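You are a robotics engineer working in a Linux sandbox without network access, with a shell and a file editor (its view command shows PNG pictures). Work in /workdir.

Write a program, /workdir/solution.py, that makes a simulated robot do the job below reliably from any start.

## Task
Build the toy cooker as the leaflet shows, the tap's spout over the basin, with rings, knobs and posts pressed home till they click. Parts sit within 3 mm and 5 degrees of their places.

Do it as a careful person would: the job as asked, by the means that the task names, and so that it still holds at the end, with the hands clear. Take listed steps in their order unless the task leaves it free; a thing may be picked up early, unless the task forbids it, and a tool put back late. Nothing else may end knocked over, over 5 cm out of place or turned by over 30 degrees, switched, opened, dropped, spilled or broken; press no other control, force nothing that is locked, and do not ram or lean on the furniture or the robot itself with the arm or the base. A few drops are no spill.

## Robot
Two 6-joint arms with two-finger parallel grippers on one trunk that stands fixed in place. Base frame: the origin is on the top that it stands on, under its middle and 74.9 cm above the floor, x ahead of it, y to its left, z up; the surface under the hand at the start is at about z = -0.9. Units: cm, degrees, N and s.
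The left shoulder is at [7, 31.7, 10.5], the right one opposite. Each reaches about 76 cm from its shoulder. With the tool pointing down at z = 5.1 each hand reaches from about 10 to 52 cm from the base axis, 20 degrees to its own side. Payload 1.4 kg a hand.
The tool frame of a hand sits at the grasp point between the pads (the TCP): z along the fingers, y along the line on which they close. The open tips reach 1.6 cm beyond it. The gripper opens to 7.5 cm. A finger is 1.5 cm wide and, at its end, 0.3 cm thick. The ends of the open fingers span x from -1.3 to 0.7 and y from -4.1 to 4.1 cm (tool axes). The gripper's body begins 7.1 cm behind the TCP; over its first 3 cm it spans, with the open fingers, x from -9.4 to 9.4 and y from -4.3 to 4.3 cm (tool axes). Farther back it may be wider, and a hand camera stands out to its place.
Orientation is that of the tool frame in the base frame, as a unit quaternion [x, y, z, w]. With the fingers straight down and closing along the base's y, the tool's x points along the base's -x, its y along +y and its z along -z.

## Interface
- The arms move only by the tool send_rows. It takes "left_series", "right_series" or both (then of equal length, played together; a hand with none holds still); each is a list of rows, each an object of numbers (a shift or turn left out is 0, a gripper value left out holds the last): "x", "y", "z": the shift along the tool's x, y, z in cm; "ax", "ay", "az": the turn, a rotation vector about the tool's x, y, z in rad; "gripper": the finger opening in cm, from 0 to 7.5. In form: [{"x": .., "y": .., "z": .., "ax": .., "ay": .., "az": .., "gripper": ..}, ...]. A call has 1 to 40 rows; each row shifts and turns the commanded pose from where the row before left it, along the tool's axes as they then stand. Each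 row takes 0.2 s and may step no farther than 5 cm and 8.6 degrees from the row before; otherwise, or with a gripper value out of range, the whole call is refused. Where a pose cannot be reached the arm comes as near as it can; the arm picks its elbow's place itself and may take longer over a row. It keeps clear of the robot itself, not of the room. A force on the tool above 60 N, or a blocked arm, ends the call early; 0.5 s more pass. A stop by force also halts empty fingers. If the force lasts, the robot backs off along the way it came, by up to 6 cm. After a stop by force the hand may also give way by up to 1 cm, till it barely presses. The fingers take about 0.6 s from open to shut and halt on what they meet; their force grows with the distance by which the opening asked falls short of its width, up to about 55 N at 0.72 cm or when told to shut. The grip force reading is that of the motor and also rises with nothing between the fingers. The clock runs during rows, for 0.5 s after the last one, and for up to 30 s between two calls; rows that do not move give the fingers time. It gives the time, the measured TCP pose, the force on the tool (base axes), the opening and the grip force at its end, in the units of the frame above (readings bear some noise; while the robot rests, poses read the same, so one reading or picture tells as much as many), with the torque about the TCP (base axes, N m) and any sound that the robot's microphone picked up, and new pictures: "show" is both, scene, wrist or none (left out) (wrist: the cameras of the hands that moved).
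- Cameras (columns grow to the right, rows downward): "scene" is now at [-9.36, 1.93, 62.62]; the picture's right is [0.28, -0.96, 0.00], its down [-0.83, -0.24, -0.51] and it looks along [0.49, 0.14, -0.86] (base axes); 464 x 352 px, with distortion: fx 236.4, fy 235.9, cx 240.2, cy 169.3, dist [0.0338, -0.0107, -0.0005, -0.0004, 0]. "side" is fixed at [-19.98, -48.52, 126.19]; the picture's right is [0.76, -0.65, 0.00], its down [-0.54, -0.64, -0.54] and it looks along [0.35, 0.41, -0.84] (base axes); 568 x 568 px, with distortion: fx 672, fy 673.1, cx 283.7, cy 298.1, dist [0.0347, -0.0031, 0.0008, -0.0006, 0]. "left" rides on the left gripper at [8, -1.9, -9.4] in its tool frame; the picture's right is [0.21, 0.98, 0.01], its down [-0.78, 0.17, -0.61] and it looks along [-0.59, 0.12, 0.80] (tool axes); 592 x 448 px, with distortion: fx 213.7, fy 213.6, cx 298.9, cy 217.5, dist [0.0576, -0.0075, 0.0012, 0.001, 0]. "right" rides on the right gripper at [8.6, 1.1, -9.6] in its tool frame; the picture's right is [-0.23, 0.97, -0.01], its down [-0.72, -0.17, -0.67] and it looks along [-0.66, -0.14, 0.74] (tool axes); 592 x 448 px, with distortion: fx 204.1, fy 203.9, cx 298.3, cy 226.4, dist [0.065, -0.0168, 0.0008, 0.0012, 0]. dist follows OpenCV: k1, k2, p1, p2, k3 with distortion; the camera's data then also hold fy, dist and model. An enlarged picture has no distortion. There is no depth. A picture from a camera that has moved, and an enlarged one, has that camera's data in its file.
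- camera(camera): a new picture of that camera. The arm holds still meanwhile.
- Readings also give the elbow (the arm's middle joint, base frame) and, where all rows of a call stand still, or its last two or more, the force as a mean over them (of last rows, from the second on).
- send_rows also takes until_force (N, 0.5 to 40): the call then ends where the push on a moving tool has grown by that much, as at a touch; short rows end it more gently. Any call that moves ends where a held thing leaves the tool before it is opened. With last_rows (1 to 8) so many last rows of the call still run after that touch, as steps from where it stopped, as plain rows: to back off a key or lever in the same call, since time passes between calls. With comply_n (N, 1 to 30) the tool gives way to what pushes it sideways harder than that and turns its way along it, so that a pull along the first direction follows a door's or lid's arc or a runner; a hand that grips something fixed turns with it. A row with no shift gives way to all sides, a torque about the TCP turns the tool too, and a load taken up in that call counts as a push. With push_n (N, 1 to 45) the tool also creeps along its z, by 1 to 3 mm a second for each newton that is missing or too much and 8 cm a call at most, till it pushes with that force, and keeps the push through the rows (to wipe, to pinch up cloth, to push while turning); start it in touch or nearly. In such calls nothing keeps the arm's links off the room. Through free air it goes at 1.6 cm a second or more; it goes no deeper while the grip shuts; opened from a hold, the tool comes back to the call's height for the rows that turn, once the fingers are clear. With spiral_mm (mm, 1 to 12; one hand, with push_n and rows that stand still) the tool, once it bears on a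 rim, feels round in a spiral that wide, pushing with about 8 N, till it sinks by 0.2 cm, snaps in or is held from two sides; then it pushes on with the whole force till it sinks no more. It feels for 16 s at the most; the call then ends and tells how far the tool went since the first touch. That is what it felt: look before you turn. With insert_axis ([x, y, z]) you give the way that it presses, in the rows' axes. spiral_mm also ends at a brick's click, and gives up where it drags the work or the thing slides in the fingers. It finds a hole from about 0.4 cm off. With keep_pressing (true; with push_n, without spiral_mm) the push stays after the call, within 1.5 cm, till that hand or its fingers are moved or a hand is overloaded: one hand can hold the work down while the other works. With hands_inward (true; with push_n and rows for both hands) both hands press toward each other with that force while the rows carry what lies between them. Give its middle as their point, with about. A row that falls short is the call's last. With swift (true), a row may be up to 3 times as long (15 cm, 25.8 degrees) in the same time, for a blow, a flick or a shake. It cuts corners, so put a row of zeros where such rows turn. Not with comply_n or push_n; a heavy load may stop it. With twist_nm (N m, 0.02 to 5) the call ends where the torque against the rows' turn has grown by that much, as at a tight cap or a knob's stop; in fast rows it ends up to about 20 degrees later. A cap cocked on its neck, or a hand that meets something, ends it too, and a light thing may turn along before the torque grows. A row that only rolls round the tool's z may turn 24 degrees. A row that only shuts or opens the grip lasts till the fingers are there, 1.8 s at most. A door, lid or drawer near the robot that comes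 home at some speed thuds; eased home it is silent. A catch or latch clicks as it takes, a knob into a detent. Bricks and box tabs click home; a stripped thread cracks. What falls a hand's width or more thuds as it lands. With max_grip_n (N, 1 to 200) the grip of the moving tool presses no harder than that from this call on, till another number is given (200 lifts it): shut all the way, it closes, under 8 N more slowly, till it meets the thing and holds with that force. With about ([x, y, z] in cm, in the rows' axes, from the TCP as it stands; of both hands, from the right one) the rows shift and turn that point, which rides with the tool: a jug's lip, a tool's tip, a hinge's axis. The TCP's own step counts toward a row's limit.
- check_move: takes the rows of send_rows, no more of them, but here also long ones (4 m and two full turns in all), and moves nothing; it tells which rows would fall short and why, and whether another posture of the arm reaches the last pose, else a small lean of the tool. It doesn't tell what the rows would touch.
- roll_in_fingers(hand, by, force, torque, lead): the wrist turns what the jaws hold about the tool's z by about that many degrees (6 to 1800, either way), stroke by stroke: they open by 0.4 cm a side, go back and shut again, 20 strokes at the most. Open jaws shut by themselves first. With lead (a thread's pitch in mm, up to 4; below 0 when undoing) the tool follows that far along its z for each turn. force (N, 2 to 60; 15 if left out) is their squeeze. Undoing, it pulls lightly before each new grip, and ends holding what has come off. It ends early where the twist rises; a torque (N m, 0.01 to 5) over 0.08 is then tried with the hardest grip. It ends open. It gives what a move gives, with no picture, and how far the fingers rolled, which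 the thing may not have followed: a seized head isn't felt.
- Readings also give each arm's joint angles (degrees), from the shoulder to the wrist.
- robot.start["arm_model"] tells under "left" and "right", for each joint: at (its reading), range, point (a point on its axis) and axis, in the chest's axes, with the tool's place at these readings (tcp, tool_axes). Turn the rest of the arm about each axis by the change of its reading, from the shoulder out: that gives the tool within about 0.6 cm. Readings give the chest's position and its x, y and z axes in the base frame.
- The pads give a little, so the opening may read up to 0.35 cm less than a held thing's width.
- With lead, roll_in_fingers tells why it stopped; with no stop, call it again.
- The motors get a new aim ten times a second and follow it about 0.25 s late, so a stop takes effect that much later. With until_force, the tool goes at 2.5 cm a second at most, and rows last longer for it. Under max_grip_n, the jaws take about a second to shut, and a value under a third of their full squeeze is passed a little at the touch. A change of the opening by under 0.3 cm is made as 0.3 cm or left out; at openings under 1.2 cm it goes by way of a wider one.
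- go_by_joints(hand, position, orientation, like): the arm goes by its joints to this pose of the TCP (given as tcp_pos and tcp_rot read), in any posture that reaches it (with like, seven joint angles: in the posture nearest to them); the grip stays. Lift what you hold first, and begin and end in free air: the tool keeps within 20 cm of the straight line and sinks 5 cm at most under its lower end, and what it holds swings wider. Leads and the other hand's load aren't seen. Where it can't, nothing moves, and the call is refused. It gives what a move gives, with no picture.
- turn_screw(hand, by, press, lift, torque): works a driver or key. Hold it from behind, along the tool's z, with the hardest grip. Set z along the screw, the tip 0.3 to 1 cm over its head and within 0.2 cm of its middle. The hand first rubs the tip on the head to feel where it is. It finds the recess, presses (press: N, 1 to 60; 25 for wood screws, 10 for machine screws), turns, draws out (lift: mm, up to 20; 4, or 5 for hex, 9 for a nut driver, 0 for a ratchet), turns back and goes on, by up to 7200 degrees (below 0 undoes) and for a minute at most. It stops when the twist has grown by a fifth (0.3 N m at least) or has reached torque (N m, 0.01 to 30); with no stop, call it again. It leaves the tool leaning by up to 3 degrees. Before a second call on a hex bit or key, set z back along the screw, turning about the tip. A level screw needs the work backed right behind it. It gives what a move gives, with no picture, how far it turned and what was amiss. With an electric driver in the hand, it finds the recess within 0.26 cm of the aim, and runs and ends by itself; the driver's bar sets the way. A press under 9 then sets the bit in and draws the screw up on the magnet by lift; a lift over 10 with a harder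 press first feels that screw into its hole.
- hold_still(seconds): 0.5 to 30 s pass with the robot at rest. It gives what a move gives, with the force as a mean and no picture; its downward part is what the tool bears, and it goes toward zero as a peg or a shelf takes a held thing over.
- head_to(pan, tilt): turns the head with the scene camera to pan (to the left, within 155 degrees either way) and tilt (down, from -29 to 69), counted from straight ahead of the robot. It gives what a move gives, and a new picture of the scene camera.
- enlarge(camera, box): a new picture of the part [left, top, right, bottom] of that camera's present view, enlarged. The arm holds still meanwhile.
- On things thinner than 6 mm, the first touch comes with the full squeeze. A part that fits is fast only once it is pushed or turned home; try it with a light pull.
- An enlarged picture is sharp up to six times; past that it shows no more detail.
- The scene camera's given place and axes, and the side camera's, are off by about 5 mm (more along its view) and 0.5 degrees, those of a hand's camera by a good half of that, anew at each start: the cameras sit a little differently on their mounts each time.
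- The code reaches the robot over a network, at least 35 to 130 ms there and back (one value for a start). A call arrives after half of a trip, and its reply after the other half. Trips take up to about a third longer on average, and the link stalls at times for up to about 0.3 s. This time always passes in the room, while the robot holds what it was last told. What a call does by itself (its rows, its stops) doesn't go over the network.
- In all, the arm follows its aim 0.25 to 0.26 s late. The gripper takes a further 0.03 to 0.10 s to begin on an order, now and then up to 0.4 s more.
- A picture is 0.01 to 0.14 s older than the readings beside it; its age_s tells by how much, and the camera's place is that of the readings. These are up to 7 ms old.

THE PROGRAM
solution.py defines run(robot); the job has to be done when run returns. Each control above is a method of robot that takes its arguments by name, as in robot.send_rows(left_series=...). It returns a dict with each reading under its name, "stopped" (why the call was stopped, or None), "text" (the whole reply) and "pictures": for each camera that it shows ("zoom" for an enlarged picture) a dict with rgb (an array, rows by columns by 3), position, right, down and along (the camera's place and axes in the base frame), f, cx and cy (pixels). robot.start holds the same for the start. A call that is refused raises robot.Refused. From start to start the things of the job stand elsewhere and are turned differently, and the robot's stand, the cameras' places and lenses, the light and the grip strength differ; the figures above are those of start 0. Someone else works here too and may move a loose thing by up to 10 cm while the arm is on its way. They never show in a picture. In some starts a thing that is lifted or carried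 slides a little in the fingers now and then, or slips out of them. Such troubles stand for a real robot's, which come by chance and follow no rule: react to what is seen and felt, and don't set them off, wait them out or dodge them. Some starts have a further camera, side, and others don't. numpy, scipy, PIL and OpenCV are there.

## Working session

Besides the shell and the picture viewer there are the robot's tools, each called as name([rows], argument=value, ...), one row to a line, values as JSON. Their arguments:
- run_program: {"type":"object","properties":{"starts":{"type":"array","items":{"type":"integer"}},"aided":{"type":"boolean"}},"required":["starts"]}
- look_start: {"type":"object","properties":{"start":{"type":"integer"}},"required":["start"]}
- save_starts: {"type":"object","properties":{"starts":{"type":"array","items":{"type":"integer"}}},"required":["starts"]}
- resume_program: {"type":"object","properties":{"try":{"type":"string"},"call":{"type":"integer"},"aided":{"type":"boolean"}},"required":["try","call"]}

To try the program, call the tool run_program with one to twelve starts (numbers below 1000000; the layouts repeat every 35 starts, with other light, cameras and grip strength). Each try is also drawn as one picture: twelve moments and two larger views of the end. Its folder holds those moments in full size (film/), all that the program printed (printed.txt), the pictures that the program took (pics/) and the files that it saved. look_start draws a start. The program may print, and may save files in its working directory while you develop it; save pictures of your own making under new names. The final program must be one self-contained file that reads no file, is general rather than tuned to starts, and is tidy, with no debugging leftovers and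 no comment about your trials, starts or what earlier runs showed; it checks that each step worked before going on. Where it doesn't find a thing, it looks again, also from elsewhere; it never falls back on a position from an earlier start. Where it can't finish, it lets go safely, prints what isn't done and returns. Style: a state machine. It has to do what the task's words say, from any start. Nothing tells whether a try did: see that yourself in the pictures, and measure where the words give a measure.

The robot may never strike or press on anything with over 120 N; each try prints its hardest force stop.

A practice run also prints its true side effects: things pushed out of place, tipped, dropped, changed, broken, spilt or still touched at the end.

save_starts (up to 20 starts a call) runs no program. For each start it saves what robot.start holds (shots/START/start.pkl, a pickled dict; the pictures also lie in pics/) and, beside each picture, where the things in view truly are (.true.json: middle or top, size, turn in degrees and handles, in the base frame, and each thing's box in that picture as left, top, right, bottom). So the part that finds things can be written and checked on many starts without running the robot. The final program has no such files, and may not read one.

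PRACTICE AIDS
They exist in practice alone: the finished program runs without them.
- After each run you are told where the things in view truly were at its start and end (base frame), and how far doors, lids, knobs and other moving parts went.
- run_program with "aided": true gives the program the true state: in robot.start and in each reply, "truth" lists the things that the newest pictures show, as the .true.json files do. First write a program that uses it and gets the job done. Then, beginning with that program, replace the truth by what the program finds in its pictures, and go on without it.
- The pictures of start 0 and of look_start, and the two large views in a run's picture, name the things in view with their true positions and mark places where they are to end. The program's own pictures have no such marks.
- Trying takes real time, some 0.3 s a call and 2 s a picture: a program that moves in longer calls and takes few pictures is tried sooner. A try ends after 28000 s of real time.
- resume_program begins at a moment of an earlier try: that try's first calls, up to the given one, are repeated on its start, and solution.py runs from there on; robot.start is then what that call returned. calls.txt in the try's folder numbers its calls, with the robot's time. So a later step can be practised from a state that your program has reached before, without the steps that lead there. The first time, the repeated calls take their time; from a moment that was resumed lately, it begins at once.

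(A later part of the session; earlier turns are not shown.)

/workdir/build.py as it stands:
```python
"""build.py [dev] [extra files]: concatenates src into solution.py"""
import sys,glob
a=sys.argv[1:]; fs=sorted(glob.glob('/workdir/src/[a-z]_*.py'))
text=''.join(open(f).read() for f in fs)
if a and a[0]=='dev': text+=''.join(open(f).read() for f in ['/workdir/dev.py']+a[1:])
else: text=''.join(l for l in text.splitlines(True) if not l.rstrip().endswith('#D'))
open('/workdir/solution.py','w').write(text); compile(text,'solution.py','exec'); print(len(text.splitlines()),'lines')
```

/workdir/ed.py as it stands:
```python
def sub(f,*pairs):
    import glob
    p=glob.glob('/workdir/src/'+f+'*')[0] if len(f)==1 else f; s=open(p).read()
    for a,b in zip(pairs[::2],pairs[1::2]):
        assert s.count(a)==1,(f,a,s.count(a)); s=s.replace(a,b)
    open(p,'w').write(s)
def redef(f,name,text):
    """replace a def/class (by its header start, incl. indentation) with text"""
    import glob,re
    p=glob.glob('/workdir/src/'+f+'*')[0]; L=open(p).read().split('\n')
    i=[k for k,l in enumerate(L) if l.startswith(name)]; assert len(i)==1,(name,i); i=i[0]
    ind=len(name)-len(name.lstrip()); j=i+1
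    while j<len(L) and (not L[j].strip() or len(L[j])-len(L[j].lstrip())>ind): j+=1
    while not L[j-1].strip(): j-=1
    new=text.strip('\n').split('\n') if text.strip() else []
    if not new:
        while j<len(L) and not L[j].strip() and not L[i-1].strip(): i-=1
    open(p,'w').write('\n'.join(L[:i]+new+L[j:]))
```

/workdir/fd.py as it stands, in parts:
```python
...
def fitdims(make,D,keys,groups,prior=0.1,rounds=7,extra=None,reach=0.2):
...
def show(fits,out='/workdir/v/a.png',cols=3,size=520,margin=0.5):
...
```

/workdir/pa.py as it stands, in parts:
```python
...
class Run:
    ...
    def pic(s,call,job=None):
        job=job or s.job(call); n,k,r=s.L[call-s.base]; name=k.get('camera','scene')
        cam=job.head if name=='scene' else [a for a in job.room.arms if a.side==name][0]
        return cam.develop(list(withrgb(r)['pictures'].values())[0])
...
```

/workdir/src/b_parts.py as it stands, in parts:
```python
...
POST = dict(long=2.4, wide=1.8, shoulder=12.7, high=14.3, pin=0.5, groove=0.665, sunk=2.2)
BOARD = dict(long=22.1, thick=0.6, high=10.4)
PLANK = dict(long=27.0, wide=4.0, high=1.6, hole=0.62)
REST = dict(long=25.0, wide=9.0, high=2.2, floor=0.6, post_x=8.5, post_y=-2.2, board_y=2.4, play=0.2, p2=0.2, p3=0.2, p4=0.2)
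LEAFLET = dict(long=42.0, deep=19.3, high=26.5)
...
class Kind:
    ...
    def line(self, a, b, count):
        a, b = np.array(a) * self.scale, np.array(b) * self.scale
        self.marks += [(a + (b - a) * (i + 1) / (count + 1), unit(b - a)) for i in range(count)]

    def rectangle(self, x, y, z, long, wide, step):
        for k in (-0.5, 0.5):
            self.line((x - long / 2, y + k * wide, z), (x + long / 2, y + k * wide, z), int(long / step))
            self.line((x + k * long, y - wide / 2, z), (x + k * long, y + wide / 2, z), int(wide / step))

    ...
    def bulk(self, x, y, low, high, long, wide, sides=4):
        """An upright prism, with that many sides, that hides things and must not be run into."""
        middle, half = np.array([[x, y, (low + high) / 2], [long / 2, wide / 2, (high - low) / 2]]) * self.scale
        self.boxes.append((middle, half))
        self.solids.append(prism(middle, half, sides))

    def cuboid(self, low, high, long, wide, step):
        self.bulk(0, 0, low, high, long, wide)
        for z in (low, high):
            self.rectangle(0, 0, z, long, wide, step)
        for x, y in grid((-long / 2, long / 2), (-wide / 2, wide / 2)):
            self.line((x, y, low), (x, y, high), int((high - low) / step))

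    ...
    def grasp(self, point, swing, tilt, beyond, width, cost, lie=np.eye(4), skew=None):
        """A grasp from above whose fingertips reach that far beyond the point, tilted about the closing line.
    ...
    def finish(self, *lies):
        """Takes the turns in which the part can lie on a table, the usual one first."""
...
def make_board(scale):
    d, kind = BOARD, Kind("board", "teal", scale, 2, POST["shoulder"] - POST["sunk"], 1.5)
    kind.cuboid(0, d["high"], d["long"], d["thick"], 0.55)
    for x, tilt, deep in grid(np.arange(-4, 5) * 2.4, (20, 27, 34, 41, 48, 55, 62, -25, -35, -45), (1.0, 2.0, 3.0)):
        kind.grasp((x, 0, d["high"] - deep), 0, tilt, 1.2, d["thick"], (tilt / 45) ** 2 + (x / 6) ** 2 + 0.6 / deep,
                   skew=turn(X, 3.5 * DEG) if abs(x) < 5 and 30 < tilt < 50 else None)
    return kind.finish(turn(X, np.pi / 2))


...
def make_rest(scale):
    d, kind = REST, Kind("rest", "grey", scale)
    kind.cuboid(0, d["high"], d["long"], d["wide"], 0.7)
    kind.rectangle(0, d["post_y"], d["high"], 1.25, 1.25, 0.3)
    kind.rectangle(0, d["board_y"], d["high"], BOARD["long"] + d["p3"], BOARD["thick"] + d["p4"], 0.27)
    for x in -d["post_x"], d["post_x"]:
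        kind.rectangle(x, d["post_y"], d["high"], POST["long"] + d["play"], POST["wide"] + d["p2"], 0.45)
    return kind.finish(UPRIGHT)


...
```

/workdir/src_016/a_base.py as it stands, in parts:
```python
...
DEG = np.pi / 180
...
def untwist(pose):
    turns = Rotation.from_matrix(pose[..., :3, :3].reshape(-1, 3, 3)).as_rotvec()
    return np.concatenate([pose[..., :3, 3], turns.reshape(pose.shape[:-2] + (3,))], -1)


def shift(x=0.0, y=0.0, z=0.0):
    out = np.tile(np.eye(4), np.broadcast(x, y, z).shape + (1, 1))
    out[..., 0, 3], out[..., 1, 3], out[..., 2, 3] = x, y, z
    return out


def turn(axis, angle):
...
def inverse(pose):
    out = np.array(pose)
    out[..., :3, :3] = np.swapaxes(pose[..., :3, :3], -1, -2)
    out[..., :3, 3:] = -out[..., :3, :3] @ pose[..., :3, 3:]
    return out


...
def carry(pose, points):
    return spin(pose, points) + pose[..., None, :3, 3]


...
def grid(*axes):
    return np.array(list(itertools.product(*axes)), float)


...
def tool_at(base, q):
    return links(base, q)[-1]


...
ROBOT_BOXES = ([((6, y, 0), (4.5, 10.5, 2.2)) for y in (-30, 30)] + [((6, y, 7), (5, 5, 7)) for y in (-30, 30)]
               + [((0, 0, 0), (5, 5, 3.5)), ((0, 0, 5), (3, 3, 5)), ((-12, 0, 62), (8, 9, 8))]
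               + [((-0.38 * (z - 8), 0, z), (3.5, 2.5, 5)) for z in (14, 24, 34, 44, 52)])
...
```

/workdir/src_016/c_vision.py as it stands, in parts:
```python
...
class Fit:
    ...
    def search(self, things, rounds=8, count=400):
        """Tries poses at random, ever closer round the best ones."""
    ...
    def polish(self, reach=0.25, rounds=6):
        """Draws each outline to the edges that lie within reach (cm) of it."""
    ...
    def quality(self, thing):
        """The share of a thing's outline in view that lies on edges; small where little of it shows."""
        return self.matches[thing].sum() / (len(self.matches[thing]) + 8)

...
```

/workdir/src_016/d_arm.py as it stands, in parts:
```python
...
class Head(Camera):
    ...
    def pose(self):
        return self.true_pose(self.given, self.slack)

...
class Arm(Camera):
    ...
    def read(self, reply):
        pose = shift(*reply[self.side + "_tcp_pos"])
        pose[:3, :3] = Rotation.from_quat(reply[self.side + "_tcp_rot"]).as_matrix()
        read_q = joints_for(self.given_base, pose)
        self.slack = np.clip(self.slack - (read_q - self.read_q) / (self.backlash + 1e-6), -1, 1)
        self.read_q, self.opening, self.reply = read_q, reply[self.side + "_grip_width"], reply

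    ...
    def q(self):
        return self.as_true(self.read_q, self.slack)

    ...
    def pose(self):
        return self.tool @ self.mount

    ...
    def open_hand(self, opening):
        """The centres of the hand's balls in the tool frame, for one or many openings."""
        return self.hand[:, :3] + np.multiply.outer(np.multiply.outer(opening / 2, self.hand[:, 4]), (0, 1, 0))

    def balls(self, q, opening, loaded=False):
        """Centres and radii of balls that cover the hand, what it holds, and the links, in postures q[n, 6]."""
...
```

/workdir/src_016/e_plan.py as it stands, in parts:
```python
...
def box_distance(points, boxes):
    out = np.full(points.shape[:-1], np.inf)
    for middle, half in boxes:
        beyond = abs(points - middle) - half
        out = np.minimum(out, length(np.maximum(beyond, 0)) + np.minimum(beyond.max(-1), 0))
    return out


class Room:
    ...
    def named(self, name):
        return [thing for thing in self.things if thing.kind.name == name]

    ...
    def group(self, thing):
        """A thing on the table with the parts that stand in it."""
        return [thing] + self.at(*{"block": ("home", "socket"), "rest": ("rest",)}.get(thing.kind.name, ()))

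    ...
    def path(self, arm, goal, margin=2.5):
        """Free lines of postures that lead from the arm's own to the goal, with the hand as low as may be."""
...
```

View /workdir/v/a.png

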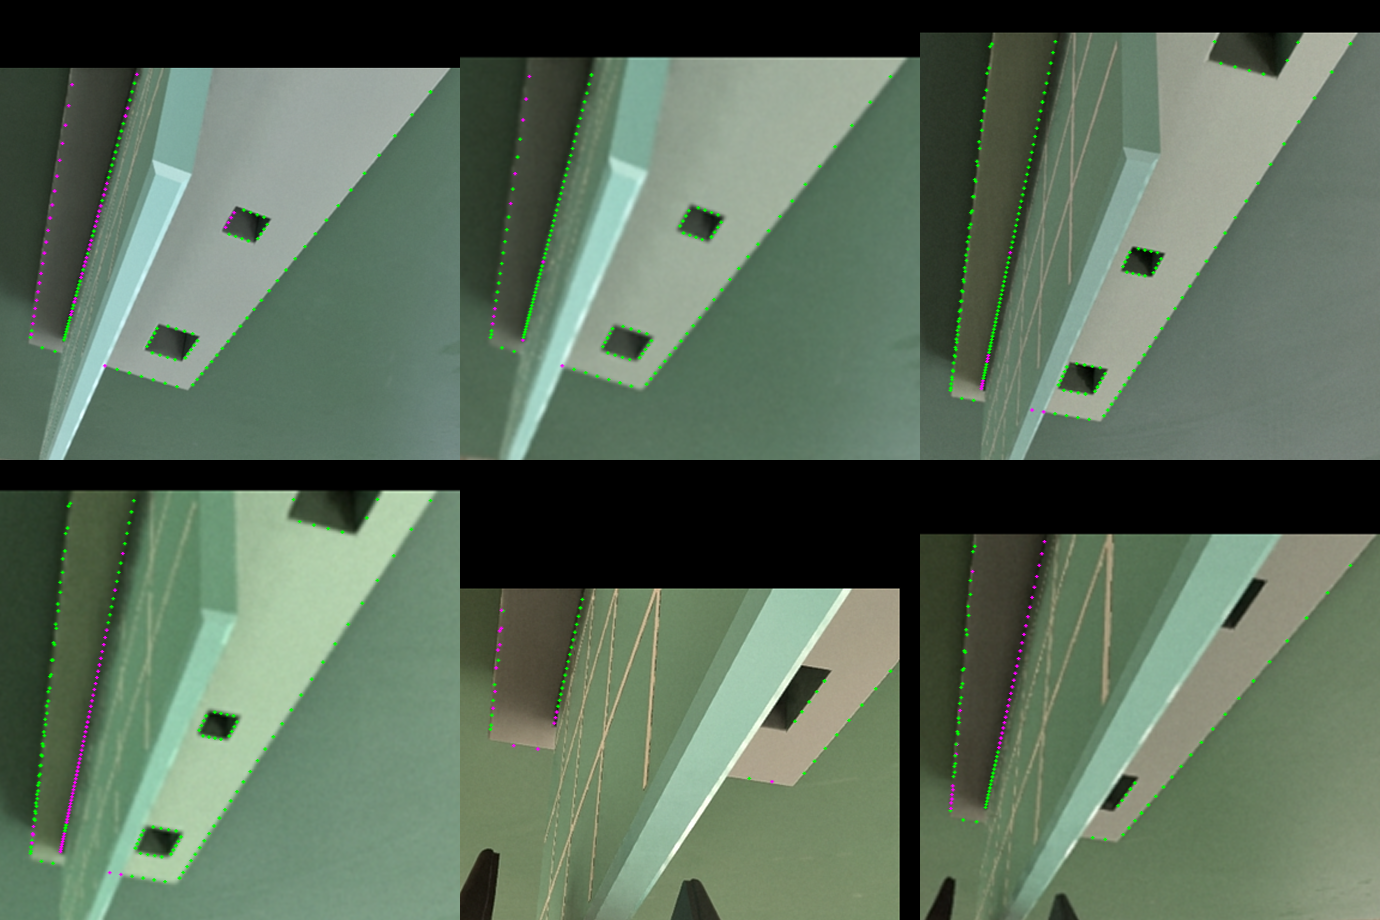

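```bash
cd /workdir && ./py <<'E'
from ed import *
sub('b',', play=0.2, p2=0.2, p3=0.2, p4=0.2)',', play=0.24)',
'''    kind.rectangle(0, d["board_y"], d["high"], BOARD["long"] + d["p3"], BOARD["thick"] + d["p4"], 0.27)
''','','POST["wide"] + d["p2"], 0.45)','POST["wide"] + d["play"], 0.33)',
'BOARD = dict(long=22.1, thick=0.6, high=10.4)','BOARD = dict(long=22.1, thick=0.6, high=10.4, bevel=0.15)',
'''    kind.cuboid(0, d["high"], d["long"], d["thick"], 0.55)
''','''    kind.bulk(0, 0, 0, d["high"] - d["bevel"], d["long"] - 2 * d["bevel"], d["thick"])
    kind.bulk(0, 0, 0, d["high"], d["long"], d["thick"] - 2 * d["bevel"])
    for face, inset in grid((-1, 1), (0, d["bevel"])):
        x, y, z = d["long"] / 2 - inset, face * (d["thick"] / 2 - d["bevel"] + inset), d["high"] - inset
        frame = [(-x, y, inset), (-x, y, z), (x, y, z), (x, y, inset), (-x, y, inset)]
        for a, b, count in zip(frame, frame[1:], (14, 30, 14, 30)):
            kind.line(a, b, count)
''')
E
python3 build.py dev;  ./py <<'E'
from fd import *
groups=[]
for d,cs in (('016_start36',(943,)),('016_start42',(834,)),('016_start43',(553,610,653,658))):
    R=Run(d)
    for c in cs:
        job=R.job(c-1); rest=job.room.named('rest')[0]; ps=[R.pic(c-1,job),R.pic(c,job)]; b=job.room.named('board')[0]
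        G['Fit'](ps,[rest],[G['sliding'](job.room.group(rest),.5,2)],job.room.things).search([rest]).polish()
        if '42' not in d: b.pose=rest.pose@shift(0,2.4*b.kind.scale,.6*b.kind.scale)
        groups.append((ps,b,[G['Play']([b],b.pose,(.1,.05,.05),(1.5,.1,.3))],job.room.things))
fits=fitdims(G['make_board'],G['BOARD'],['thick','bevel','high'],groups,reach=.1)
show([fits[0],fits[1],fits[-1]],size=460)
E
```

```text
2344 lines
thick=0.475(0.003), bevel=-0.000(0.001), high=10.511(0.030)
q 0.80 [-0.05 -0.03  0.05 -0.34 -0.08 -0.11]
q 0.83 [ 0.05 -0.11  0.06  0.16  0.18 -0.09]
q 0.63 [-0.01  0.08 -0.01 -0.09 -0.16 -0.12]
q 0.66 [-0.05  0.03 -0.06 -0.28 -0.36  0.01]
q 0.84 [ 0.04  0.03  0.04 -0.11 -0.19 -0.13]
q 0.70 [ 0.05  0.02 -0.06 -0.2  -0.34 -0.05]
```

View /workdir/v/a.png

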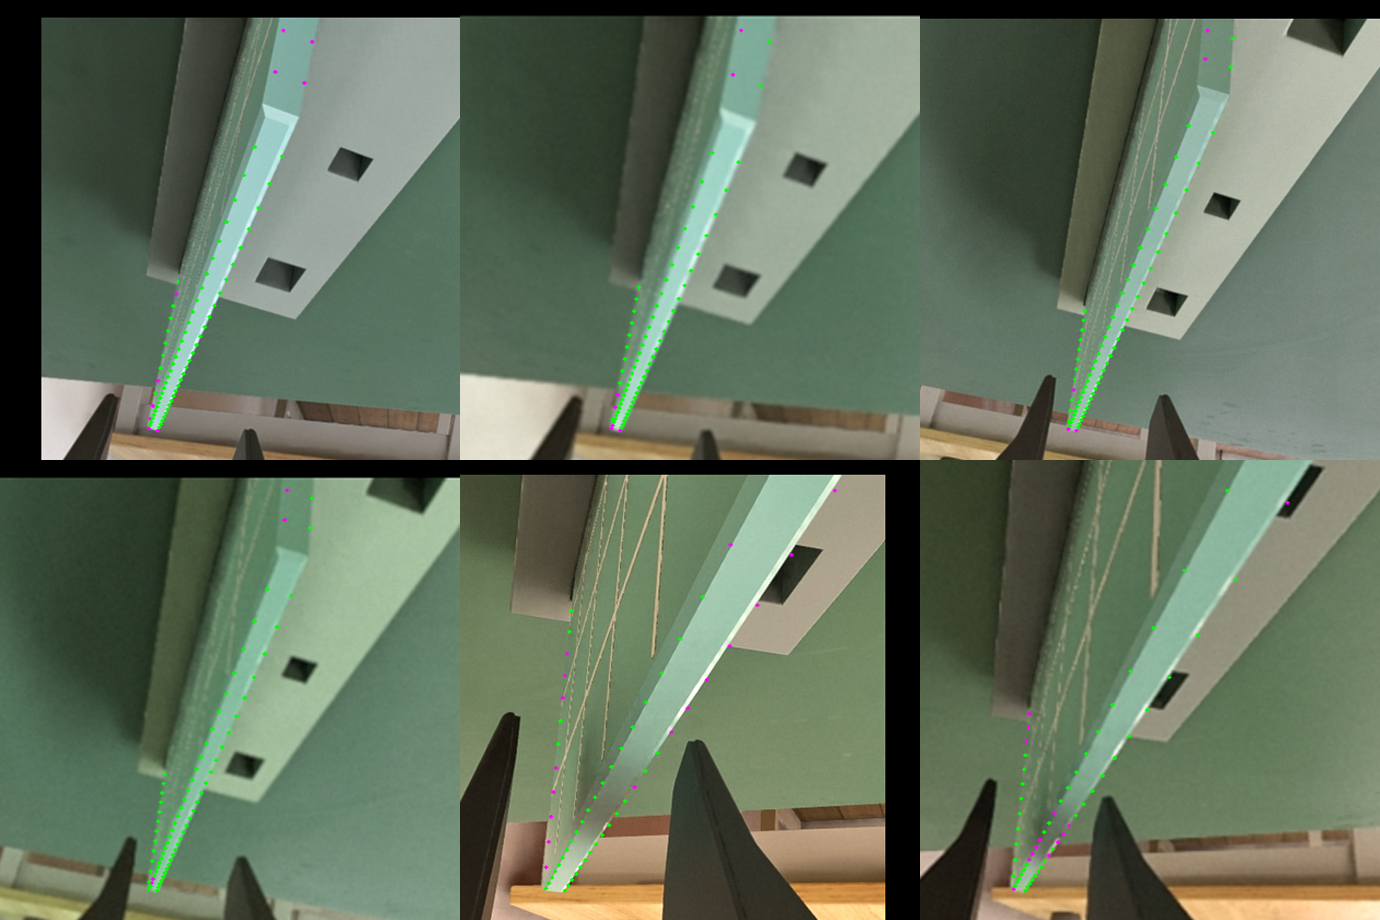

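```bash
cd /workdir && ./py <<'E'
from fd import *
groups=[]
def single(scale,th=.52,hi=10.37):
    d=G['BOARD']; k=G['Kind']("board","teal",scale,2,10,1.5); k.cuboid(0,hi,d['long']-.06,th,.55); k.grasp((0,0,0),0,0,0,1,0); return k.finish(turn(X,np.pi/2))
def dbl(scale,b): G['BOARD']['bevel']=b; return G['make_board'](scale)
for d,cs in (('016_start36',(943,)),('016_start42',(812,834,839,856)),('016_start43',(553,610,653,658))):
    R=Run(d)
    for c in cs:
        job=R.job(c-1); rest=job.room.named('rest')[0]; ps=[R.pic(c-1,job),R.pic(c,job)]; b=job.room.named('board')[0]; s=b.kind.scale
        arm=job.room.arms[0]
        f=G['Fit'](ps,[rest],[G['Play'](job.room.group(rest),arm.tool,.1,.15),G['sliding'](job.room.group(rest),.5,2)],job.room.things).search([rest]).polish()
        out=['%.2f'%f.quality(rest)]
        for k in (single(s,.6,10.4),single(s),dbl(s,.07),dbl(s,.1)):
            b.kind=k; b.pose=rest.pose@shift(0,2.4*s,.6*s)
            f=G['Fit'](ps,[b],[G['Play']([b],b.pose,(.1,.05,.05),(1.5,.1,.3))],job.room.things).search([b],6).polish(.15)
            out.append('%.2f %s'%(f.quality(b),(untwist(inverse(f.start[b])@b.pose)/np.repeat((1,DEG),3))[[0,1,2,3]]))
        print(d[-2:],c,*out)
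E
```

```text
36 943 0.86 0.68 [ 0.06 -0.01 -0.01 -0.08] 0.82 [-0.03  0.03 -0.01  0.42] 0.67 [-0.02  0.01  0.01  0.16] 0.65 [ 0.01 -0.01  0.01 -0.05]
42 812 0.87 0.58 [-0.1  -0.01  0.02  2.98] 0.74 [ 0.02  0.   -0.    3.01] 0.67 [ 0.05 -0.01  0.01  2.77] 0.57 [ 0.11 -0.02  0.    2.64]
42 834 0.90 0.63 [ 0.1  -0.01 -0.01  2.57] 0.78 [ 0.02  0.01 -0.01  3.01] 0.67 [ 0.02 -0.01  0.01  2.76] 0.59 [ 0.08 -0.02  0.01  2.58]
42 839 0.85 0.57 [ 0.11 -0.01 -0.02  2.49] 0.25 [ 0.    0.05 -0.   -6.09] 0.34 [-0.    0.02  0.01 -6.44] 0.32 [ 0.    0.04  0.   -6.53]
42 856 0.76 0.53 [-0.09  0.    0.03  3.22] 0.70 [-0.01  0.01  0.    3.16] 0.66 [0.03 0.   0.01 2.92] 0.60 [ 0.09 -0.    0.02  2.8 ]
43 553 0.82 0.82 [ 0.03 -0.02 -0.03  0.24] 0.66 [-0.01 -0.01  0.    0.16] 0.68 [-0.06 -0.02  0.01  0.11] 0.68 [-0.07 -0.02  0.01  0.03]
43 610 0.74 0.64 [ 0.03 -0.01  0.    0.32] 0.60 [ 0.03 -0.02  0.05  0.22] 0.64 [ 0.   -0.02  0.04  0.13] 0.58 [-0.   -0.02  0.06  0.19]
43 653 0.87 0.65 [ 0.02 -0.01 -0.01 -0.17] 0.76 [-0.01  0.01 -0.01  0.35] 0.67 [-0.    0.01  0.    0.14] 0.69 [-0.   -0.    0.01 -0.03]
43 658 0.76 0.60 [-0.   -0.01 -0.01 -0.24] 0.50 [ 0.   -0.01 -0.02  0.4 ] 0.58 [-0.01  0.01  0.    0.2 ] 0.66 [-0.01  0.    0.02 -0.01]
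```

```bash
cd /workdir && ./py <<'E'
from ed import *
sub('b',', bevel=0.15)',', bevel=0.07)',
'''    kind.bulk(0, 0, 0, d["high"] - d["bevel"], d["long"] - 2 * d["bevel"], d["thick"])
    kind.bulk(0, 0, 0, d["high"], d["long"], d["thick"] - 2 * d["bevel"])
    for face, inset in grid((-1, 1), (0, d["bevel"])):
        x, y, z = d["long"] / 2 - inset, face * (d["thick"] / 2 - d["bevel"] + inset), d["high"] - inset
        frame = [(-x, y, inset), (-x, y, z), (x, y, z), (x, y, inset), (-x, y, inset)]
        for a, b, count in zip(frame, frame[1:], (14, 30, 14, 30)):
            kind.line(a, b, count)
''','''    kind.cuboid(0, d["high"] - d["bevel"] / 2, d["long"] - d["bevel"], d["thick"] - d["bevel"], 0.55)
''')
import glob,collections
Q=collections.defaultdict(list); B=collections.defaultdict(list); LQ=collections.defaultdict(list)
for d in sorted(glob.glob('runs/016*')):
    name=st=None
    for l in open(d+'/notes.txt'):
        w=l.split()
        if len(w)<4: continue
        if w[2]=='CHOSE': name=w[3]
        if w[2]=='==': st=w[3]
        if w[2]=='measure': Q[name,st].append((float(w[5]),d[-2:],w[0][1:])); B[name].append((float(w[4]),d[-2:],w[0][1:]))
        if w[2]=='locate': i=w.index('q'); LQ[w[3]].append((float(w[i+1]),float(w[i+3]),d[-2:],w[0][1:]))
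for T in (Q,B,LQ):
  for k,v in T.items(): v.sort(); print(k,len(v),v[len(v)//2][0],' '.join('/'.join(map(str,x)) for x in v[:5]))
  print()
E
```

```text
('basin', 'PLACE') 26 0.76 0.64/35/244 0.69/43/144 0.72/43/124 0.72/65/204 0.73/42/178
('basin', 'CHECK') 8 0.83 0.8/43/150 0.81/36/207 0.82/37/192 0.82/42/204 0.83/35/270
('tap', 'PLACE') 57 0.52 0.15/61/309 0.15/61/350 0.17/61/303 0.17/61/309 0.18/61/333
('tap', 'CHECK') 10 0.51 0.13/43/253 0.16/42/444 0.44/42/444 0.5/35/372 0.5/36/378
('ring', 'PLACE') 23 0.75 0.58/42/532 0.58/42/532 0.62/42/537 0.71/35/447 0.72/41/339
('ring', 'CHECK') 10 0.77 0.69/42/559 0.7/43/312 0.76/36/431 0.76/41/365 0.76/41/443
('red', 'PLACE') 29 0.65 0.62/35/491 0.63/41/490 0.63/41/550 0.64/36/619 0.64/36/642
('red', 'CHECK') 10 0.69 0.64/35/521 0.65/42/652 0.67/42/606 0.68/35/575 0.68/36/741
('blue', 'PLACE') 14 0.62 0.42/35/601 0.43/35/621 0.44/35/597 0.5/35/597 0.55/35/601
('blue', 'CHECK') 6 0.69 0.5/35/645 0.53/35/645 0.68/42/696 0.69/36/832 0.69/41/616
('post', 'PLACE') 22 0.78 0.65/35/672 0.65/35/672 0.68/42/777 0.68/42/781 0.69/35/668
('post', 'CHECK') 10 0.79 0.57/35/806 0.64/35/806 0.66/41/727 0.67/42/805 0.71/43/646
('board', 'PLACE') 6 0.82 0.77/43/670 0.8/41/753 0.81/43/700 0.82/43/674 0.88/41/757
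('board', 'CHECK') 3 0.79 0.44/41/791 0.79/43/705 0.86/41/791
('plank', 'PLACE') 3 0.68 0.66/43/747 0.68/43/726 0.69/43/730
('plank', 'CHECK') 1 0.74 0.74/43/752

basin 34 0.8 0.65/35/244 0.7/37/186 0.7/61/232 0.72/37/163 0.72/61/206
tap 67 0.79 0.15/42/444 0.31/43/253 0.48/61/333 0.57/35/372 0.66/43/177
ring 33 0.8 0.7/35/443 0.71/42/473 0.74/35/447 0.74/36/531 0.74/41/414
red 39 0.82 0.51/41/494 0.51/41/494 0.65/41/516 0.66/41/546 0.68/43/413
blue 20 0.78 0.74/41/595 0.75/35/645 0.76/43/511 0.78/35/597 0.78/35/597
post 32 0.81 0.38/35/806 0.42/35/672 0.42/35/672 0.45/35/806 0.55/35/774
board 9 0.71 0.14/41/791 0.46/41/791 0.66/43/670 0.67/43/700 0.71/43/674
plank 4 0.74 0.69/43/726 0.71/43/730 0.74/43/747 0.78/43/752

block 21 0.77 0.5/0.96/42/148 0.5/0.98/42/151 0.64/1.0/42/119 0.65/1.0/42/123 0.72/0.95/65/169
basin 18 0.8 0.75/0.72/42/93 0.76/0.81/42/89 0.77/0.84/42/166 0.77/0.88/35/233 0.77/0.92/42/162
tap 78 0.44 0.03/0.08/42/244 0.06/0.15/42/247 0.08/0.57/65/449 0.09/0.32/61/410 0.09/0.67/65/419
ring 31 0.73 0.01/-0.11/43/326 0.14/0.56/43/326 0.71/0.67/42/458 0.71/0.79/41/404 0.72/0.48/43/269
red 22 0.64 0.57/0.81/36/754 0.58/0.83/36/750 0.6/0.81/42/614 0.6/0.83/65/109 0.61/0.82/35/479
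blue 10 0.64 0.6/0.98/35/586 0.61/0.83/42/659 0.61/0.87/41/582 0.61/0.98/35/582 0.62/0.9/36/796
post 18 0.78 0.64/1.0/43/605 0.7/0.18/36/893 0.73/0.7/36/840 0.76/1.0/42/766 0.77/0.98/42/703
board 15 0.53 0.25/0.44/42/861 0.26/0.81/36/943 0.3/0.04/42/861 0.34/0.0/42/817 0.43/0.78/36/943
plank 2 0.88 0.88/0.74/43/715 0.88/0.88/43/711
```

```bash
cd /workdir && for s in 35 36 41 42 43 61; do echo "--- $s"; awk '/CHOSE tap/{p=1} /CHOSE ring/{p=0} p' runs/016_start$s/notes.txt | grep -E "CHOSE|TROUBLE|SEATED|locate|measure|width|FOUND|STOPPED" | sed -E 's/ [0-9]+\]/]/; s/blk \[[^]]*\]//; s/  +/ /g' | awk '{if ($2=="locate") print $1,"L",$5,$7; else if ($2=="width") print $1,"W",$3,$4; else if ($2=="measure") print $1,"M",$4,$5,$8; else print}' | head -42 | tr '\n' ';' ; echo; done
```

```text
--- 35
[278] CHOSE tap 10.8 left 55 table tilt 93;[281] L 0.49 1.00;[285] L 0.51 0.92;[287] W 0.97 1.63;[287] TROUBLE the fingers did not get hold of the tap;[301] CHOSE tap 12.2 left 46 table tilt 93;[304] L 0.56 1.00;[307] L 0.57 0.89;[310] W 4.05 4.21;[329] CHOSE tap 4.0 left 53 home tilt 45;[332] L 0.44 0.83;[332] L 0.44 0.84;[336] L 0.39 0.76;[336] L 0.70 0.68;[339] W 3.92 4.21;[346] M 0.83 0.59 91;[346] M 0.81 0.45 98;[350] M 0.86 0.66 92;[367] M 0.82 0.69 92;[372] M 0.57 0.50 174;[372] M 0.84 0.51 166;[372] SEATED tap 0.17 -0.20 2.1 False;
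--- 36
[217] CHOSE tap 19.0 right 52 table tilt 48;[221] L 0.58 0.84;[225] L 0.63 0.68;[230] W 4.45 4.71;[250] CHOSE tap 11.6 left 53 socket tilt 45;[253] L 0.51 0.78;[257] L 0.65 0.74;[262] W 4.48 4.71;[269] M 0.82 0.68 150;[275] M 0.81 0.66 218;[292] M 0.79 0.62 158;[304] CHOSE tap 4.9 left 7 home tilt 58;[308] L 0.37 0.18;[308] L 0.38 0.18;[313] L 0.48 0.17;[318] W 4.48 4.71;[324] M 0.78 0.62 267;[330] M 0.86 0.62 329;[354] M 0.86 0.60 333;[354] M 0.86 0.58 348;[371] M 0.75 0.56 214;[371] M 0.74 0.56 214;[378] M 0.78 0.50 278;[378] M 0.78 0.53 279;[378] SEATED tap 0.09 -0.11 2.0 False;
--- 41
[213] CHOSE tap 13.7 left 76 table tilt 55;[216] L 0.57 0.79;[220] L 0.57 0.64;[224] W 1.29 1.37;[244] CHOSE tap 6.4 left 7 home tilt 58;[247] L 0.51 0.98;[251] L 0.54 0.85;[253] W 4.35 4.55;[260] M 0.74 0.54 241;[260] M 0.88 0.53 241;[266] M 0.87 0.52 357;[266] M 0.87 0.50 360;[288] M 0.87 0.52 366;[288] M 0.76 0.54 362;[308] M 0.81 0.51 282;[308] M 0.80 0.52 284;[314] M 0.82 0.54 362;[314] M 0.82 0.54 362;[314] SEATED tap 0.02 -0.09 0.3 False;
--- 42
[212] CHOSE tap 14.0 left 47 table tilt 78;[215] L 0.59 0.96;[219] L 0.58 0.78;[224] W 4.1 4.30;[241] CHOSE tap 7.7 right 2 socket tilt 78;[244] L 0.03 0.08;[244] L 0.39 0.91;[247] L 0.06 0.15;[247] L 0.44 0.88;[251] TROUBLE the fingers do not get down to the tap;[265] CHOSE tap 15.1 left 55 table tilt 93;[268] L 0.45 1.00;[268] L 0.45 1.00;[272] L 0.44 0.91;[272] L 0.44 0.91;[277] W 0.99 1.67;[277] TROUBLE the fingers did not get hold of the tap;[290] CHOSE tap 16.1 left 64 table tilt 73;[293] L 0.58 0.72;[297] L 0.57 0.83;[299] W 1.03 1.67;[299] TROUBLE the fingers did not get hold of the tap;[313] CHOSE tap 16.1 left 25 table tilt 93;[316] L 0.52 0.51;[320] L 0.63 0.68;[323] W 1.82 1.76;[341] CHOSE tap 8.0 right 53 socket tilt 45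;[344] L 0.54 0.57;[348] L 0.61 0.52;[353] W 4.07 4.30;[360] M 0.74 0.56 146;[360] M 0.74 0.58 140;[364] M 0.74 0.54 144;[364] M 0.74 0.54 144;[382] M 0.74 0.50 145;[382] M 0.74 0.50 142;[391] CHOSE tap 1.7 left 190 home tilt 0;[395] L 0.48 0.69;[395] L 0.48 0.69;[400] L 0.48 0.49;[400] L 0.48 0.48;[405] W 1.22 1.29;
--- 43
[158] CHOSE tap 2.6 left 194 home tilt 46;[161] L 0.54 0.85;[165] L 0.38 0.73;[165] L 0.48 0.68;[170] W 1.31 1.34;[177] M 0.66 0.57 171;[177] M 0.66 0.58 171;[183] M 0.77 0.54 261;[183] M 0.76 0.52 261;[206] M 0.78 0.51 247;[206] M 0.78 0.52 247;[228] M 0.78 0.57 246;[228] M 0.78 0.57 247;[247] M 0.76 0.47 157;[247] M 0.68 0.26 182;[253] M 0.77 0.52 295;[253] M 0.31 0.13 339;[253] SEATED tap 0.02 -0.03 0.7 False;
--- 61
[236] CHOSE tap 10.6 right 50 socket tilt 57;[239] L 0.56 0.87;[243] L 0.57 0.71;[248] W 4.24 4.38;[256] M 0.81 0.48 301;[256] M 0.81 0.47 301;[262] M 0.85 0.51 378;[262] M 0.85 0.51 378;[278] M 0.82 0.56 330;[278] M 0.82 0.56 330;[286] CHOSE tap 3.6 right 190 socket tilt 0;[290] L 0.48 0.48;[294] L 0.51 0.48;[297] W 1.3 1.32;[303] M 0.87 0.56 176;[303] M 0.87 0.17 98;[309] M 0.75 0.17 312;[309] M 0.89 0.15 100;[333] M 0.48 0.18 132;[333] M 0.72 0.26 83;[350] M 0.79 0.21 111;[350] M 0.73 0.15 220;[357] CHOSE tap 0.2 right 182 home tilt 0;[361] L 0.14 0.35;[361] L 0.16 0.64;[361] TROUBLE the tap is not where it was;[373] FOUND block [ 20.06 -11.57] 0.77 [-0. -0. 1.];[373] CHOSE tap 0.4 right 183 home tilt 12;[377] L 0.10 0.57;[377] L 0.10 0.58;[377] TROUBLE the tap is not where it was;[390] FOUND block [ 20.05 -11.58] 0.78 [-0. -0. 1.];[390] CHOSE tap 1.0 right 184 home tilt 24;[394] L 0.22 0.44;[394] L 0.25 0.45;[394] TROUBLE the tap is not where it was;[406] FOUND block [ 20.06 -11.57] 0.78 [-0. -0. 1.];[406] CHOSE tap 1.7 right 182 home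 tilt 0;[410] L 0.09 0.32;[410] L 0.16 0.56;[410] TROUBLE the tap is not where it was;[423] FOUND block [ 20.06 -11.57] 0.77 [-0. -0. 1.];
```

```bash
cd /workdir && python3 build.py dev; ./py <<'E'
from fd import *
R=Run('016_start41'); last=None
for c in range(620,735):
    n,k,r=R.L[c]
    t=[(x['name'][:5],x['centre'],x['yaw'],x['tilt']) for x in r.get('truth',[]) if 'tap' in x['name'] or 'basin' in x['name'] or 'block' in x['name']]
    if t!=last and n=='send_rows':
        job=R.job(c); a=job.room.arms['right_series' in k]; C,rad=a.balls(a.q[None],a.opening); tap=job.room.named('tap')[0]
        d=box_distance(carry(inverse(tap.pose),C[0]),tap.kind.boxes)-rad
        print(c,job.state.name,r[a.side+'_contact_force'],r.get('heard'),'clear %.1f'%d.min(),a.hand[min(d.argmin(),len(a.hand)-1),:3],t); last=t
E
awk -F'[[ ]' '$2>=706 && $2<=728' runs/016_start41/notes.txt | cut -c1-150
```

```text
2338 lines
620 TAKE [0.3, 0.2, 0.6] None clear 43.8 [  5.5   -0.85 -11.7 ] [('toy c', [27.4, -5.1, 3.3], -102.0, 0), ('toy s', [25.3, -12.0, 5.5], -59.0, 0), ('toy t', [28.5, -12.7, 7.7], -102.0, 0)]
663 PLACE [0.7, -0.8, 5.3] None clear 17.6 [-2.58 -0.62 -1.1 ] [('toy c', [27.4, -5.1, 3.3], -102.0, 0), ('toy s', [25.2, -12.0, 6.0], -59.0, 9), ('toy t', [27.0, -12.5, 7.7], -103.0, 4)]
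664 PLACE [2.4, 0.4, 8.2] None clear 17.5 [-2.58 -0.62 -1.1 ] [('toy c', [27.4, -5.1, 3.3], -102.0, 0), ('toy s', [25.1, -12.0, 6.1], -62.0, 10), ('toy t', [26.8, -12.9, 7.9], -102.0, 5)]
665 PLACE [0.1, 0.3, 11.8] None clear 17.6 [-2.58 -0.62 -1.1 ] [('toy c', [27.4, -5.1, 3.3], -102.0, 0), ('toy s', [25.1, -12.0, 6.2], -64.0, 10), ('toy t', [26.8, -12.9, 8.0], -103.0, 5)]
666 PLACE [-2.7, 0.9, 15.0] None clear 17.6 [-2.58 -0.62 -1.1 ] [('toy c', [27.4, -5.1, 3.3], -102.0, 0), ('toy s', [25.1, -12.0, 6.3], -65.0, 11), ('toy t', [26.8, -12.9, 8.1], -103.0, 5)]
667 PLACE [-1.4, 0.1, 23.0] snap clear 17.5 [-8.45 -1.25 -5.9 ] [('toy c', [27.4, -5.1, 3.3], -102.0, 0), ('toy s', [25.1, -12.0, 6.5], -65.0, 12), ('toy t', [26.8, -12.9, 8.2], -102.0, 5)]
668 PLACE [-0.1, -0.4, 3.4] None clear 17.6 [-2.58 -0.62 -1.1 ] [('toy c', [27.4, -5.1, 3.3], -102.0, 0), ('toy s', [25.1, -11.9, 6.5], -65.0, 12), ('toy t', [26.8, -12.9, 8.3], -102.0, 5)]
669 PLACE [-4.5, 1.7, -2.5] None clear 17.6 [-2.58 -0.62 -1.1 ] [('toy c', [27.4, -5.1, 3.3], -102.0, 0), ('toy s', [25.1, -11.9, 6.6], -65.0, 12), ('toy t', [26.8, -12.9, 8.3], -103.0, 5)]
670 PLACE [-1.3, -0.2, -1.3] None clear 17.6 [-2.58 -0.62 -1.1 ] [('toy c', [27.4, -5.1, 3.3], -102.0, 0), ('toy s', [25.1, -11.9, 6.6], -65.0, 12), ('toy t', [26.8, -12.9, 8.3], -102.0, 5)]
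712 PLACE [1.3, -0.9, 1.6] None clear 5.9 [0.55 0.15 1.45] [('toy c', [27.4, -5.1, 3.3], -102.0, 0), ('toy s', [25.1, -11.9, 6.6], -65.0, 13), ('toy t', [26.8, -12.9, 8.4], -102.0, 5)]
715 PLACE [1.8, -1.6, 0.6] None clear 4.8 [-0.65  0.15  1.45] [('toy c', [27.4, -5.1, 3.3], -102.0, 0), ('toy s', [25.1, -11.9, 6.7], -65.0, 13), ('toy t', [26.8, -13.0, 8.5], -103.0, 5)]
716 PLACE [1.0, -1.1, 3.7] None clear 4.7 [-0.65  0.15  1.45] [('toy c', [27.4, -5.1, 3.3], -102.0, 0), ('toy s', [25.1, -11.9, 6.7], -65.0, 14), ('toy t', [26.8, -13.0, 8.5], -102.0, 5)]
717 PLACE [-1.0, -1.0, 3.7] None clear 4.7 [-0.65  0.15  1.45] [('toy c', [27.4, -5.1, 3.3], -102.0, 0), ('toy s', [25.1, -11.9, 6.7], -65.0, 14), ('toy t', [26.8, -13.0, 8.6], -103.0, 5)]
718 PLACE [-1.6, -1.2, 5.0] None clear 4.6 [-0.65  0.15  1.45] [('toy c', [27.4, -5.1, 3.3], -102.0, 0), ('toy s', [25.1, -11.9, 6.8], -65.0, 15), ('toy t', [26.8, -13.0, 8.6], -102.0, 6)]
719 PLACE [-0.6, -0.6, 9.6] None clear 4.6 [-0.65  0.15  1.45] [('toy c', [27.4, -5.1, 3.3], -102.0, 0), ('toy s', [25.0, -11.9, 6.8], -65.0, 16), ('toy t', [26.8, -13.0, 8.7], -102.0, 6)]
720 PLACE [0.9, 0.7, 16.5] snap clear 4.5 [-0.65  0.15  1.45] [('toy c', [27.4, -5.1, 3.3], -102.0, 0), ('toy s', [25.0, -11.9, 6.9], -65.0, 17), ('toy t', [26.8, -13.1, 8.7], -102.0, 6)]
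721 PLACE [-0.3, -1.0, 2.4] None clear 4.6 [-0.65  0.15  1.45] [('toy c', [27.4, -5.1, 3.3], -102.0, 0), ('toy s', [25.0, -11.9, 6.9], -65.0, 18), ('toy t', [26.8, -13.1, 8.8], -102.0, 6)]
[706 108]   enter [-0.    0.02  0.67  0.19 -0.04  0.12] -0.03 [0.1 0.4 1. ]
[707 108]   enter [-0.    0.01  0.51 -0.02 -0.09  0.13] -0.01 [ 1.4 -0.7  0.3]
[708 108]   enter [ 0.02  0.01  0.38 -0.01 -0.13  0.21] 0.04 [ 4.  -1.4  2.3]
[709 108]   enter [-0.04 -0.14  0.25 -0.29  0.08  0.14] 0.09 [ 1.5 -1.4 -0.7]
[710 109]   enter [ 0.03 -0.07  0.09 -0.19  0.04  0.08] 0.00 [ 1.4 -0.4  0.5]
[711 109]   enter [ 0.06 -0.02 -0.18 -0.3  -0.09 -0.23] 0.03 [ 3.2 -1.7  2.1]
[712 109]   enter [ 0.02 -0.02 -0.41 -0.22 -0.09 -0.14] 0.09 [ 1.3 -0.9  1.6]
[713 109]   enter [-0.01 -0.02 -0.63 -0.16 -0.01 -0.16] 0.18 [ 0.6 -0.1  0.8]
[713 109]   lower [-0.01 -0.02  1.65 -0.16 -0.01 -0.16] 0.18 [ 0.6 -0.1  0.8]
[714 109]   lower [ 0.02 -0.02  0.71  0.27 -0.04  0.33] 0.04 [-0.7  0.7 -1.3]
[715 109]   lower [-0.   -0.03  0.15  0.15  0.06  0.15] 0.18 [ 1.8 -1.6  0.6]
[716 109]   lower [ 0.08 -0.03  0.04 -0.39 -0.27 -0.38] 0.37 [ 1.  -1.1  3.7]
[717 109]   lower [ 0.08 -0.01 -0.   -0.41 -0.25 -0.12] 0.63 [-1.  -1.   3.7]
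[718 109]   push 6 [-1.6 -1.2  5. ] [-0.06, 0.1, 0.0] 0 2.6
[719 109]   push 12 [-0.6 -0.6  9.6] [0.12, 0.04, 0.03] 0 8.4
[720 109] HEARD snap
[720 109]   push 18 [ 0.9  0.7 16.5] [0.26, 0.12, -0.03] 1 14.4
[724 109] == CHECK
[727 109] measure q 0.77 0.66 n 148 331 blk [-0.03 -0.    0.02  0.06  0.07  0.13] part [ 0.    0.   -0.09 -0.4   0.22 -2.21]
[727 109] SEATED post 0.07 -0.09 2.4 True
[727 109] == SURVEY
```

```bash
cd /workdir && ./py <<'E'
from fd import *
import re
for d in sorted(glob.glob('runs/01[56]*')):
    R=Run(os.path.basename(d)); n0=0
    for c,(n,k,r) in enumerate(R.L):
        if 'short by' in r.get('text',''):
            n0+=1
            if n0==1: print(d,c,r['text'][:330].replace('\n','|'),r['stopped'],[x for x in r if not x.startswith(('left','right'))] if d[-2:]=='36' else '')
            elif n0<14: print('   ',c,re.search(r'\(row[^)]*\)',r['text'])[0][:90])
E
```

```text
runs/016_start36 441 time: 745.5|left_tcp_pos: [6.51, 15.83, 6.84]|left_tcp_rot: [0.372, 0.928, 0.007, -0.021]|left_contact_force: [0.0, 2.8, -1.7]|left_moment: [0.02, -0.04, -0.04]|left_grip_width: 7.5|left_finger_force: 0.1|left_joint angles: [76.6, -18.3, 0.0, 133.2, 67.1, 88.6, 32.9]|left_elbow: [4.52, 36.1, 35.59]|left hand out of reach, approa None ['stopped', 'text', 'time', 'chest position', 'chest axes', 'head pan, tilt', 'truth', 'pictures']
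    448 (row 2: the arm would meet the robot's body; short by 0.3 cm and 0.0 degrees)
    449 (row 2: the arm would meet the robot's body; short by 0.3 cm and 0.0 degrees)
    466 (row 27: the arm would meet the robot's body; short by 0.7 cm and 1.0 degrees)
    468 (row 4: the arm would meet the robot's body; short by 0.3 cm and 0.0 degrees)
    469 (row 3: the arm would meet the robot's body; short by 0.3 cm and 0.0 degrees)
    470 (row 2: the arm would meet the robot's body; short by 0.4 cm and 0.0 degrees)
    472 (row 3: the arm would meet the robot's body; short by 0.5 cm and 0.0 degrees)
    479 (row 6: joint 4 at its end (1 is at the shoulder)
    480 (row 2: joint 4 at its end (1 is at the shoulder)
    491 (row 25: the arm would meet the robot's body; short by 0.6 cm and 1.0 degrees)
    493 (row 3: the arm would meet the robot's body; short by 0.5 cm and 0.0 degrees)
    495 (row 2: the arm would meet the robot's body; short by 0.4 cm and 0.0 degrees)
runs/016_start42 248 time: 475.9|left_tcp_pos: [27.85, 30.2, 60.41]|left_tcp_rot: [-0.002, 0.356, -0.01, 0.934]|left_contact_force: [0.0, 1.6, -0.8]|left_moment: [-0.04, 0.02, -0.03]|left_grip_width: 5.28|left_finger_force: 0.2|left_joint angles: [-2.5, -45.1, 0.0, 108.7, -21.9, 88.2, 3.0]|left_elbow: [-10.71, 29.29, 29.08]|right_tcp_pos: [10.42, -2 None 
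    255 (row 5: joint 4 at its end (1 is at the shoulder)
```

```bash
cd /workdir && ./py <<'E'
from fd import *
import re
FEET=[((6,y,0),h) for y in (-30,30) for h in ((.6,7.4,4.1),(2.3,1.5,12.1))]
for d in ('016_start36','016_start42','016_start41','016_start35','016_start65'):
    R=Run(d); job=R.job(300); oks=[]
    for c,(n,k,r) in enumerate(R.L):
        if n!='send_rows': continue
        a=job.room.arms['right_series' in k]; a.read(r)
        H=carry(tool_at(a.given_base,a.read_q),a.open_hand(a.opening)); g=(box_distance(H,FEET)-a.hand[:,3]).min()-3.7; m=(box_distance(H,ROBOT_BOXES[4:])-a.hand[:,3]).min()
        if 'short by' in r['text']:
            if c<500: print(d,c,'%.1f %.1f'%(g,m),[l for l in r['text'].split('\n') if 'short by' in l][0] if c in (441,479,248) else '')
        else: oks.append((round(min(g,m),1),c))
    print(sorted(oks)[:12])
E
```

```text
016_start36 441 0.5 5.9 left hand out of reach, approached as far as the arm can: row 27 (row 27: the arm would meet the robot's body; short by 0.3 cm and 1.0 degrees)
016_start36 448 0.2 3.8 
016_start36 449 0.2 3.8 
016_start36 466 0.7 6.2 
016_start36 468 0.4 6.1 
016_start36 469 0.4 6.0 
016_start36 470 0.4 6.0 
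016_start36 472 0.4 5.9 
016_start36 479 9.4 9.4 left hand out of reach, approached as far as the arm can: row 6 (row 6: joint 4 at its end (1 is at the shoulder); short by 0.8 cm and 0.0 degrees)
016_start36 480 9.4 9.5 
016_start36 491 0.7 6.7 
016_start36 493 0.7 6.7 
016_start36 495 0.4 6.3 
016_start36 497 0.4 6.1 
[(np.float64(0.2), 447), (np.float64(0.2), 450), (np.float64(0.3), 443), (np.float64(0.3), 444), (np.float64(0.3), 445), (np.float64(0.3), 521), (np.float64(0.3), 522), (np.float64(0.3), 523), (np.float64(0.3), 524), (np.float64(0.4), 473), (np.float64(0.4), 474), (np.float64(0.4), 475)]
016_start42 248 10.9 0.9 right hand out of reach, approached as far as the arm can: row 7 (row 7: the arm would meet the robot's body; short by 0.4 cm and 2.0 degrees)
016_start42 255 7.6 1.7 
[(np.float64(0.0), 298), (np.float64(0.1), 299), (np.float64(0.1), 300), (np.float64(0.1), 301), (np.float64(0.1), 302), (np.float64(0.3), 323), (np.float64(0.4), 322), (np.float64(0.5), 321), (np.float64(0.5), 467), (np.float64(0.6), 296), (np.float64(0.6), 464), (np.float64(0.6), 465)]
[(np.float64(-0.3), 405), (np.float64(-0.2), 406), (np.float64(0.3), 407), (np.float64(0.4), 402), (np.float64(0.4), 403), (np.float64(0.9), 538), (np.float64(1.1), 537), (np.float64(1.2), 401), (np.float64(1.3), 408), (np.float64(1.7), 541), (np.float64(2.0), 399), (np.float64(2.2), 584)]
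[(np.float64(0.2), 587), (np.float64(0.2), 588), (np.float64(0.2), 589), (np.float64(0.3), 590), (np.float64(0.5), 591), (np.float64(0.6), 592), (np.float64(0.7), 311), (np.float64(0.7), 593), (np.float64(0.8), 309), (np.float64(0.8), 310), (np.float64(0.9), 308), (np.float64(1.0), 306)]
[(np.float64(2.4), 195), (np.float64(2.4), 196), (np.float64(2.4), 197), (np.float64(2.4), 198), (np.float64(2.6), 194), (np.float64(3.7), 199), (np.float64(4.1), 192), (np.float64(4.3), 191), (np.float64(4.4), 200), (np.float64(4.9), 190), (np.float64(5.3), 188), (np.float64(5.9), 158)]
```

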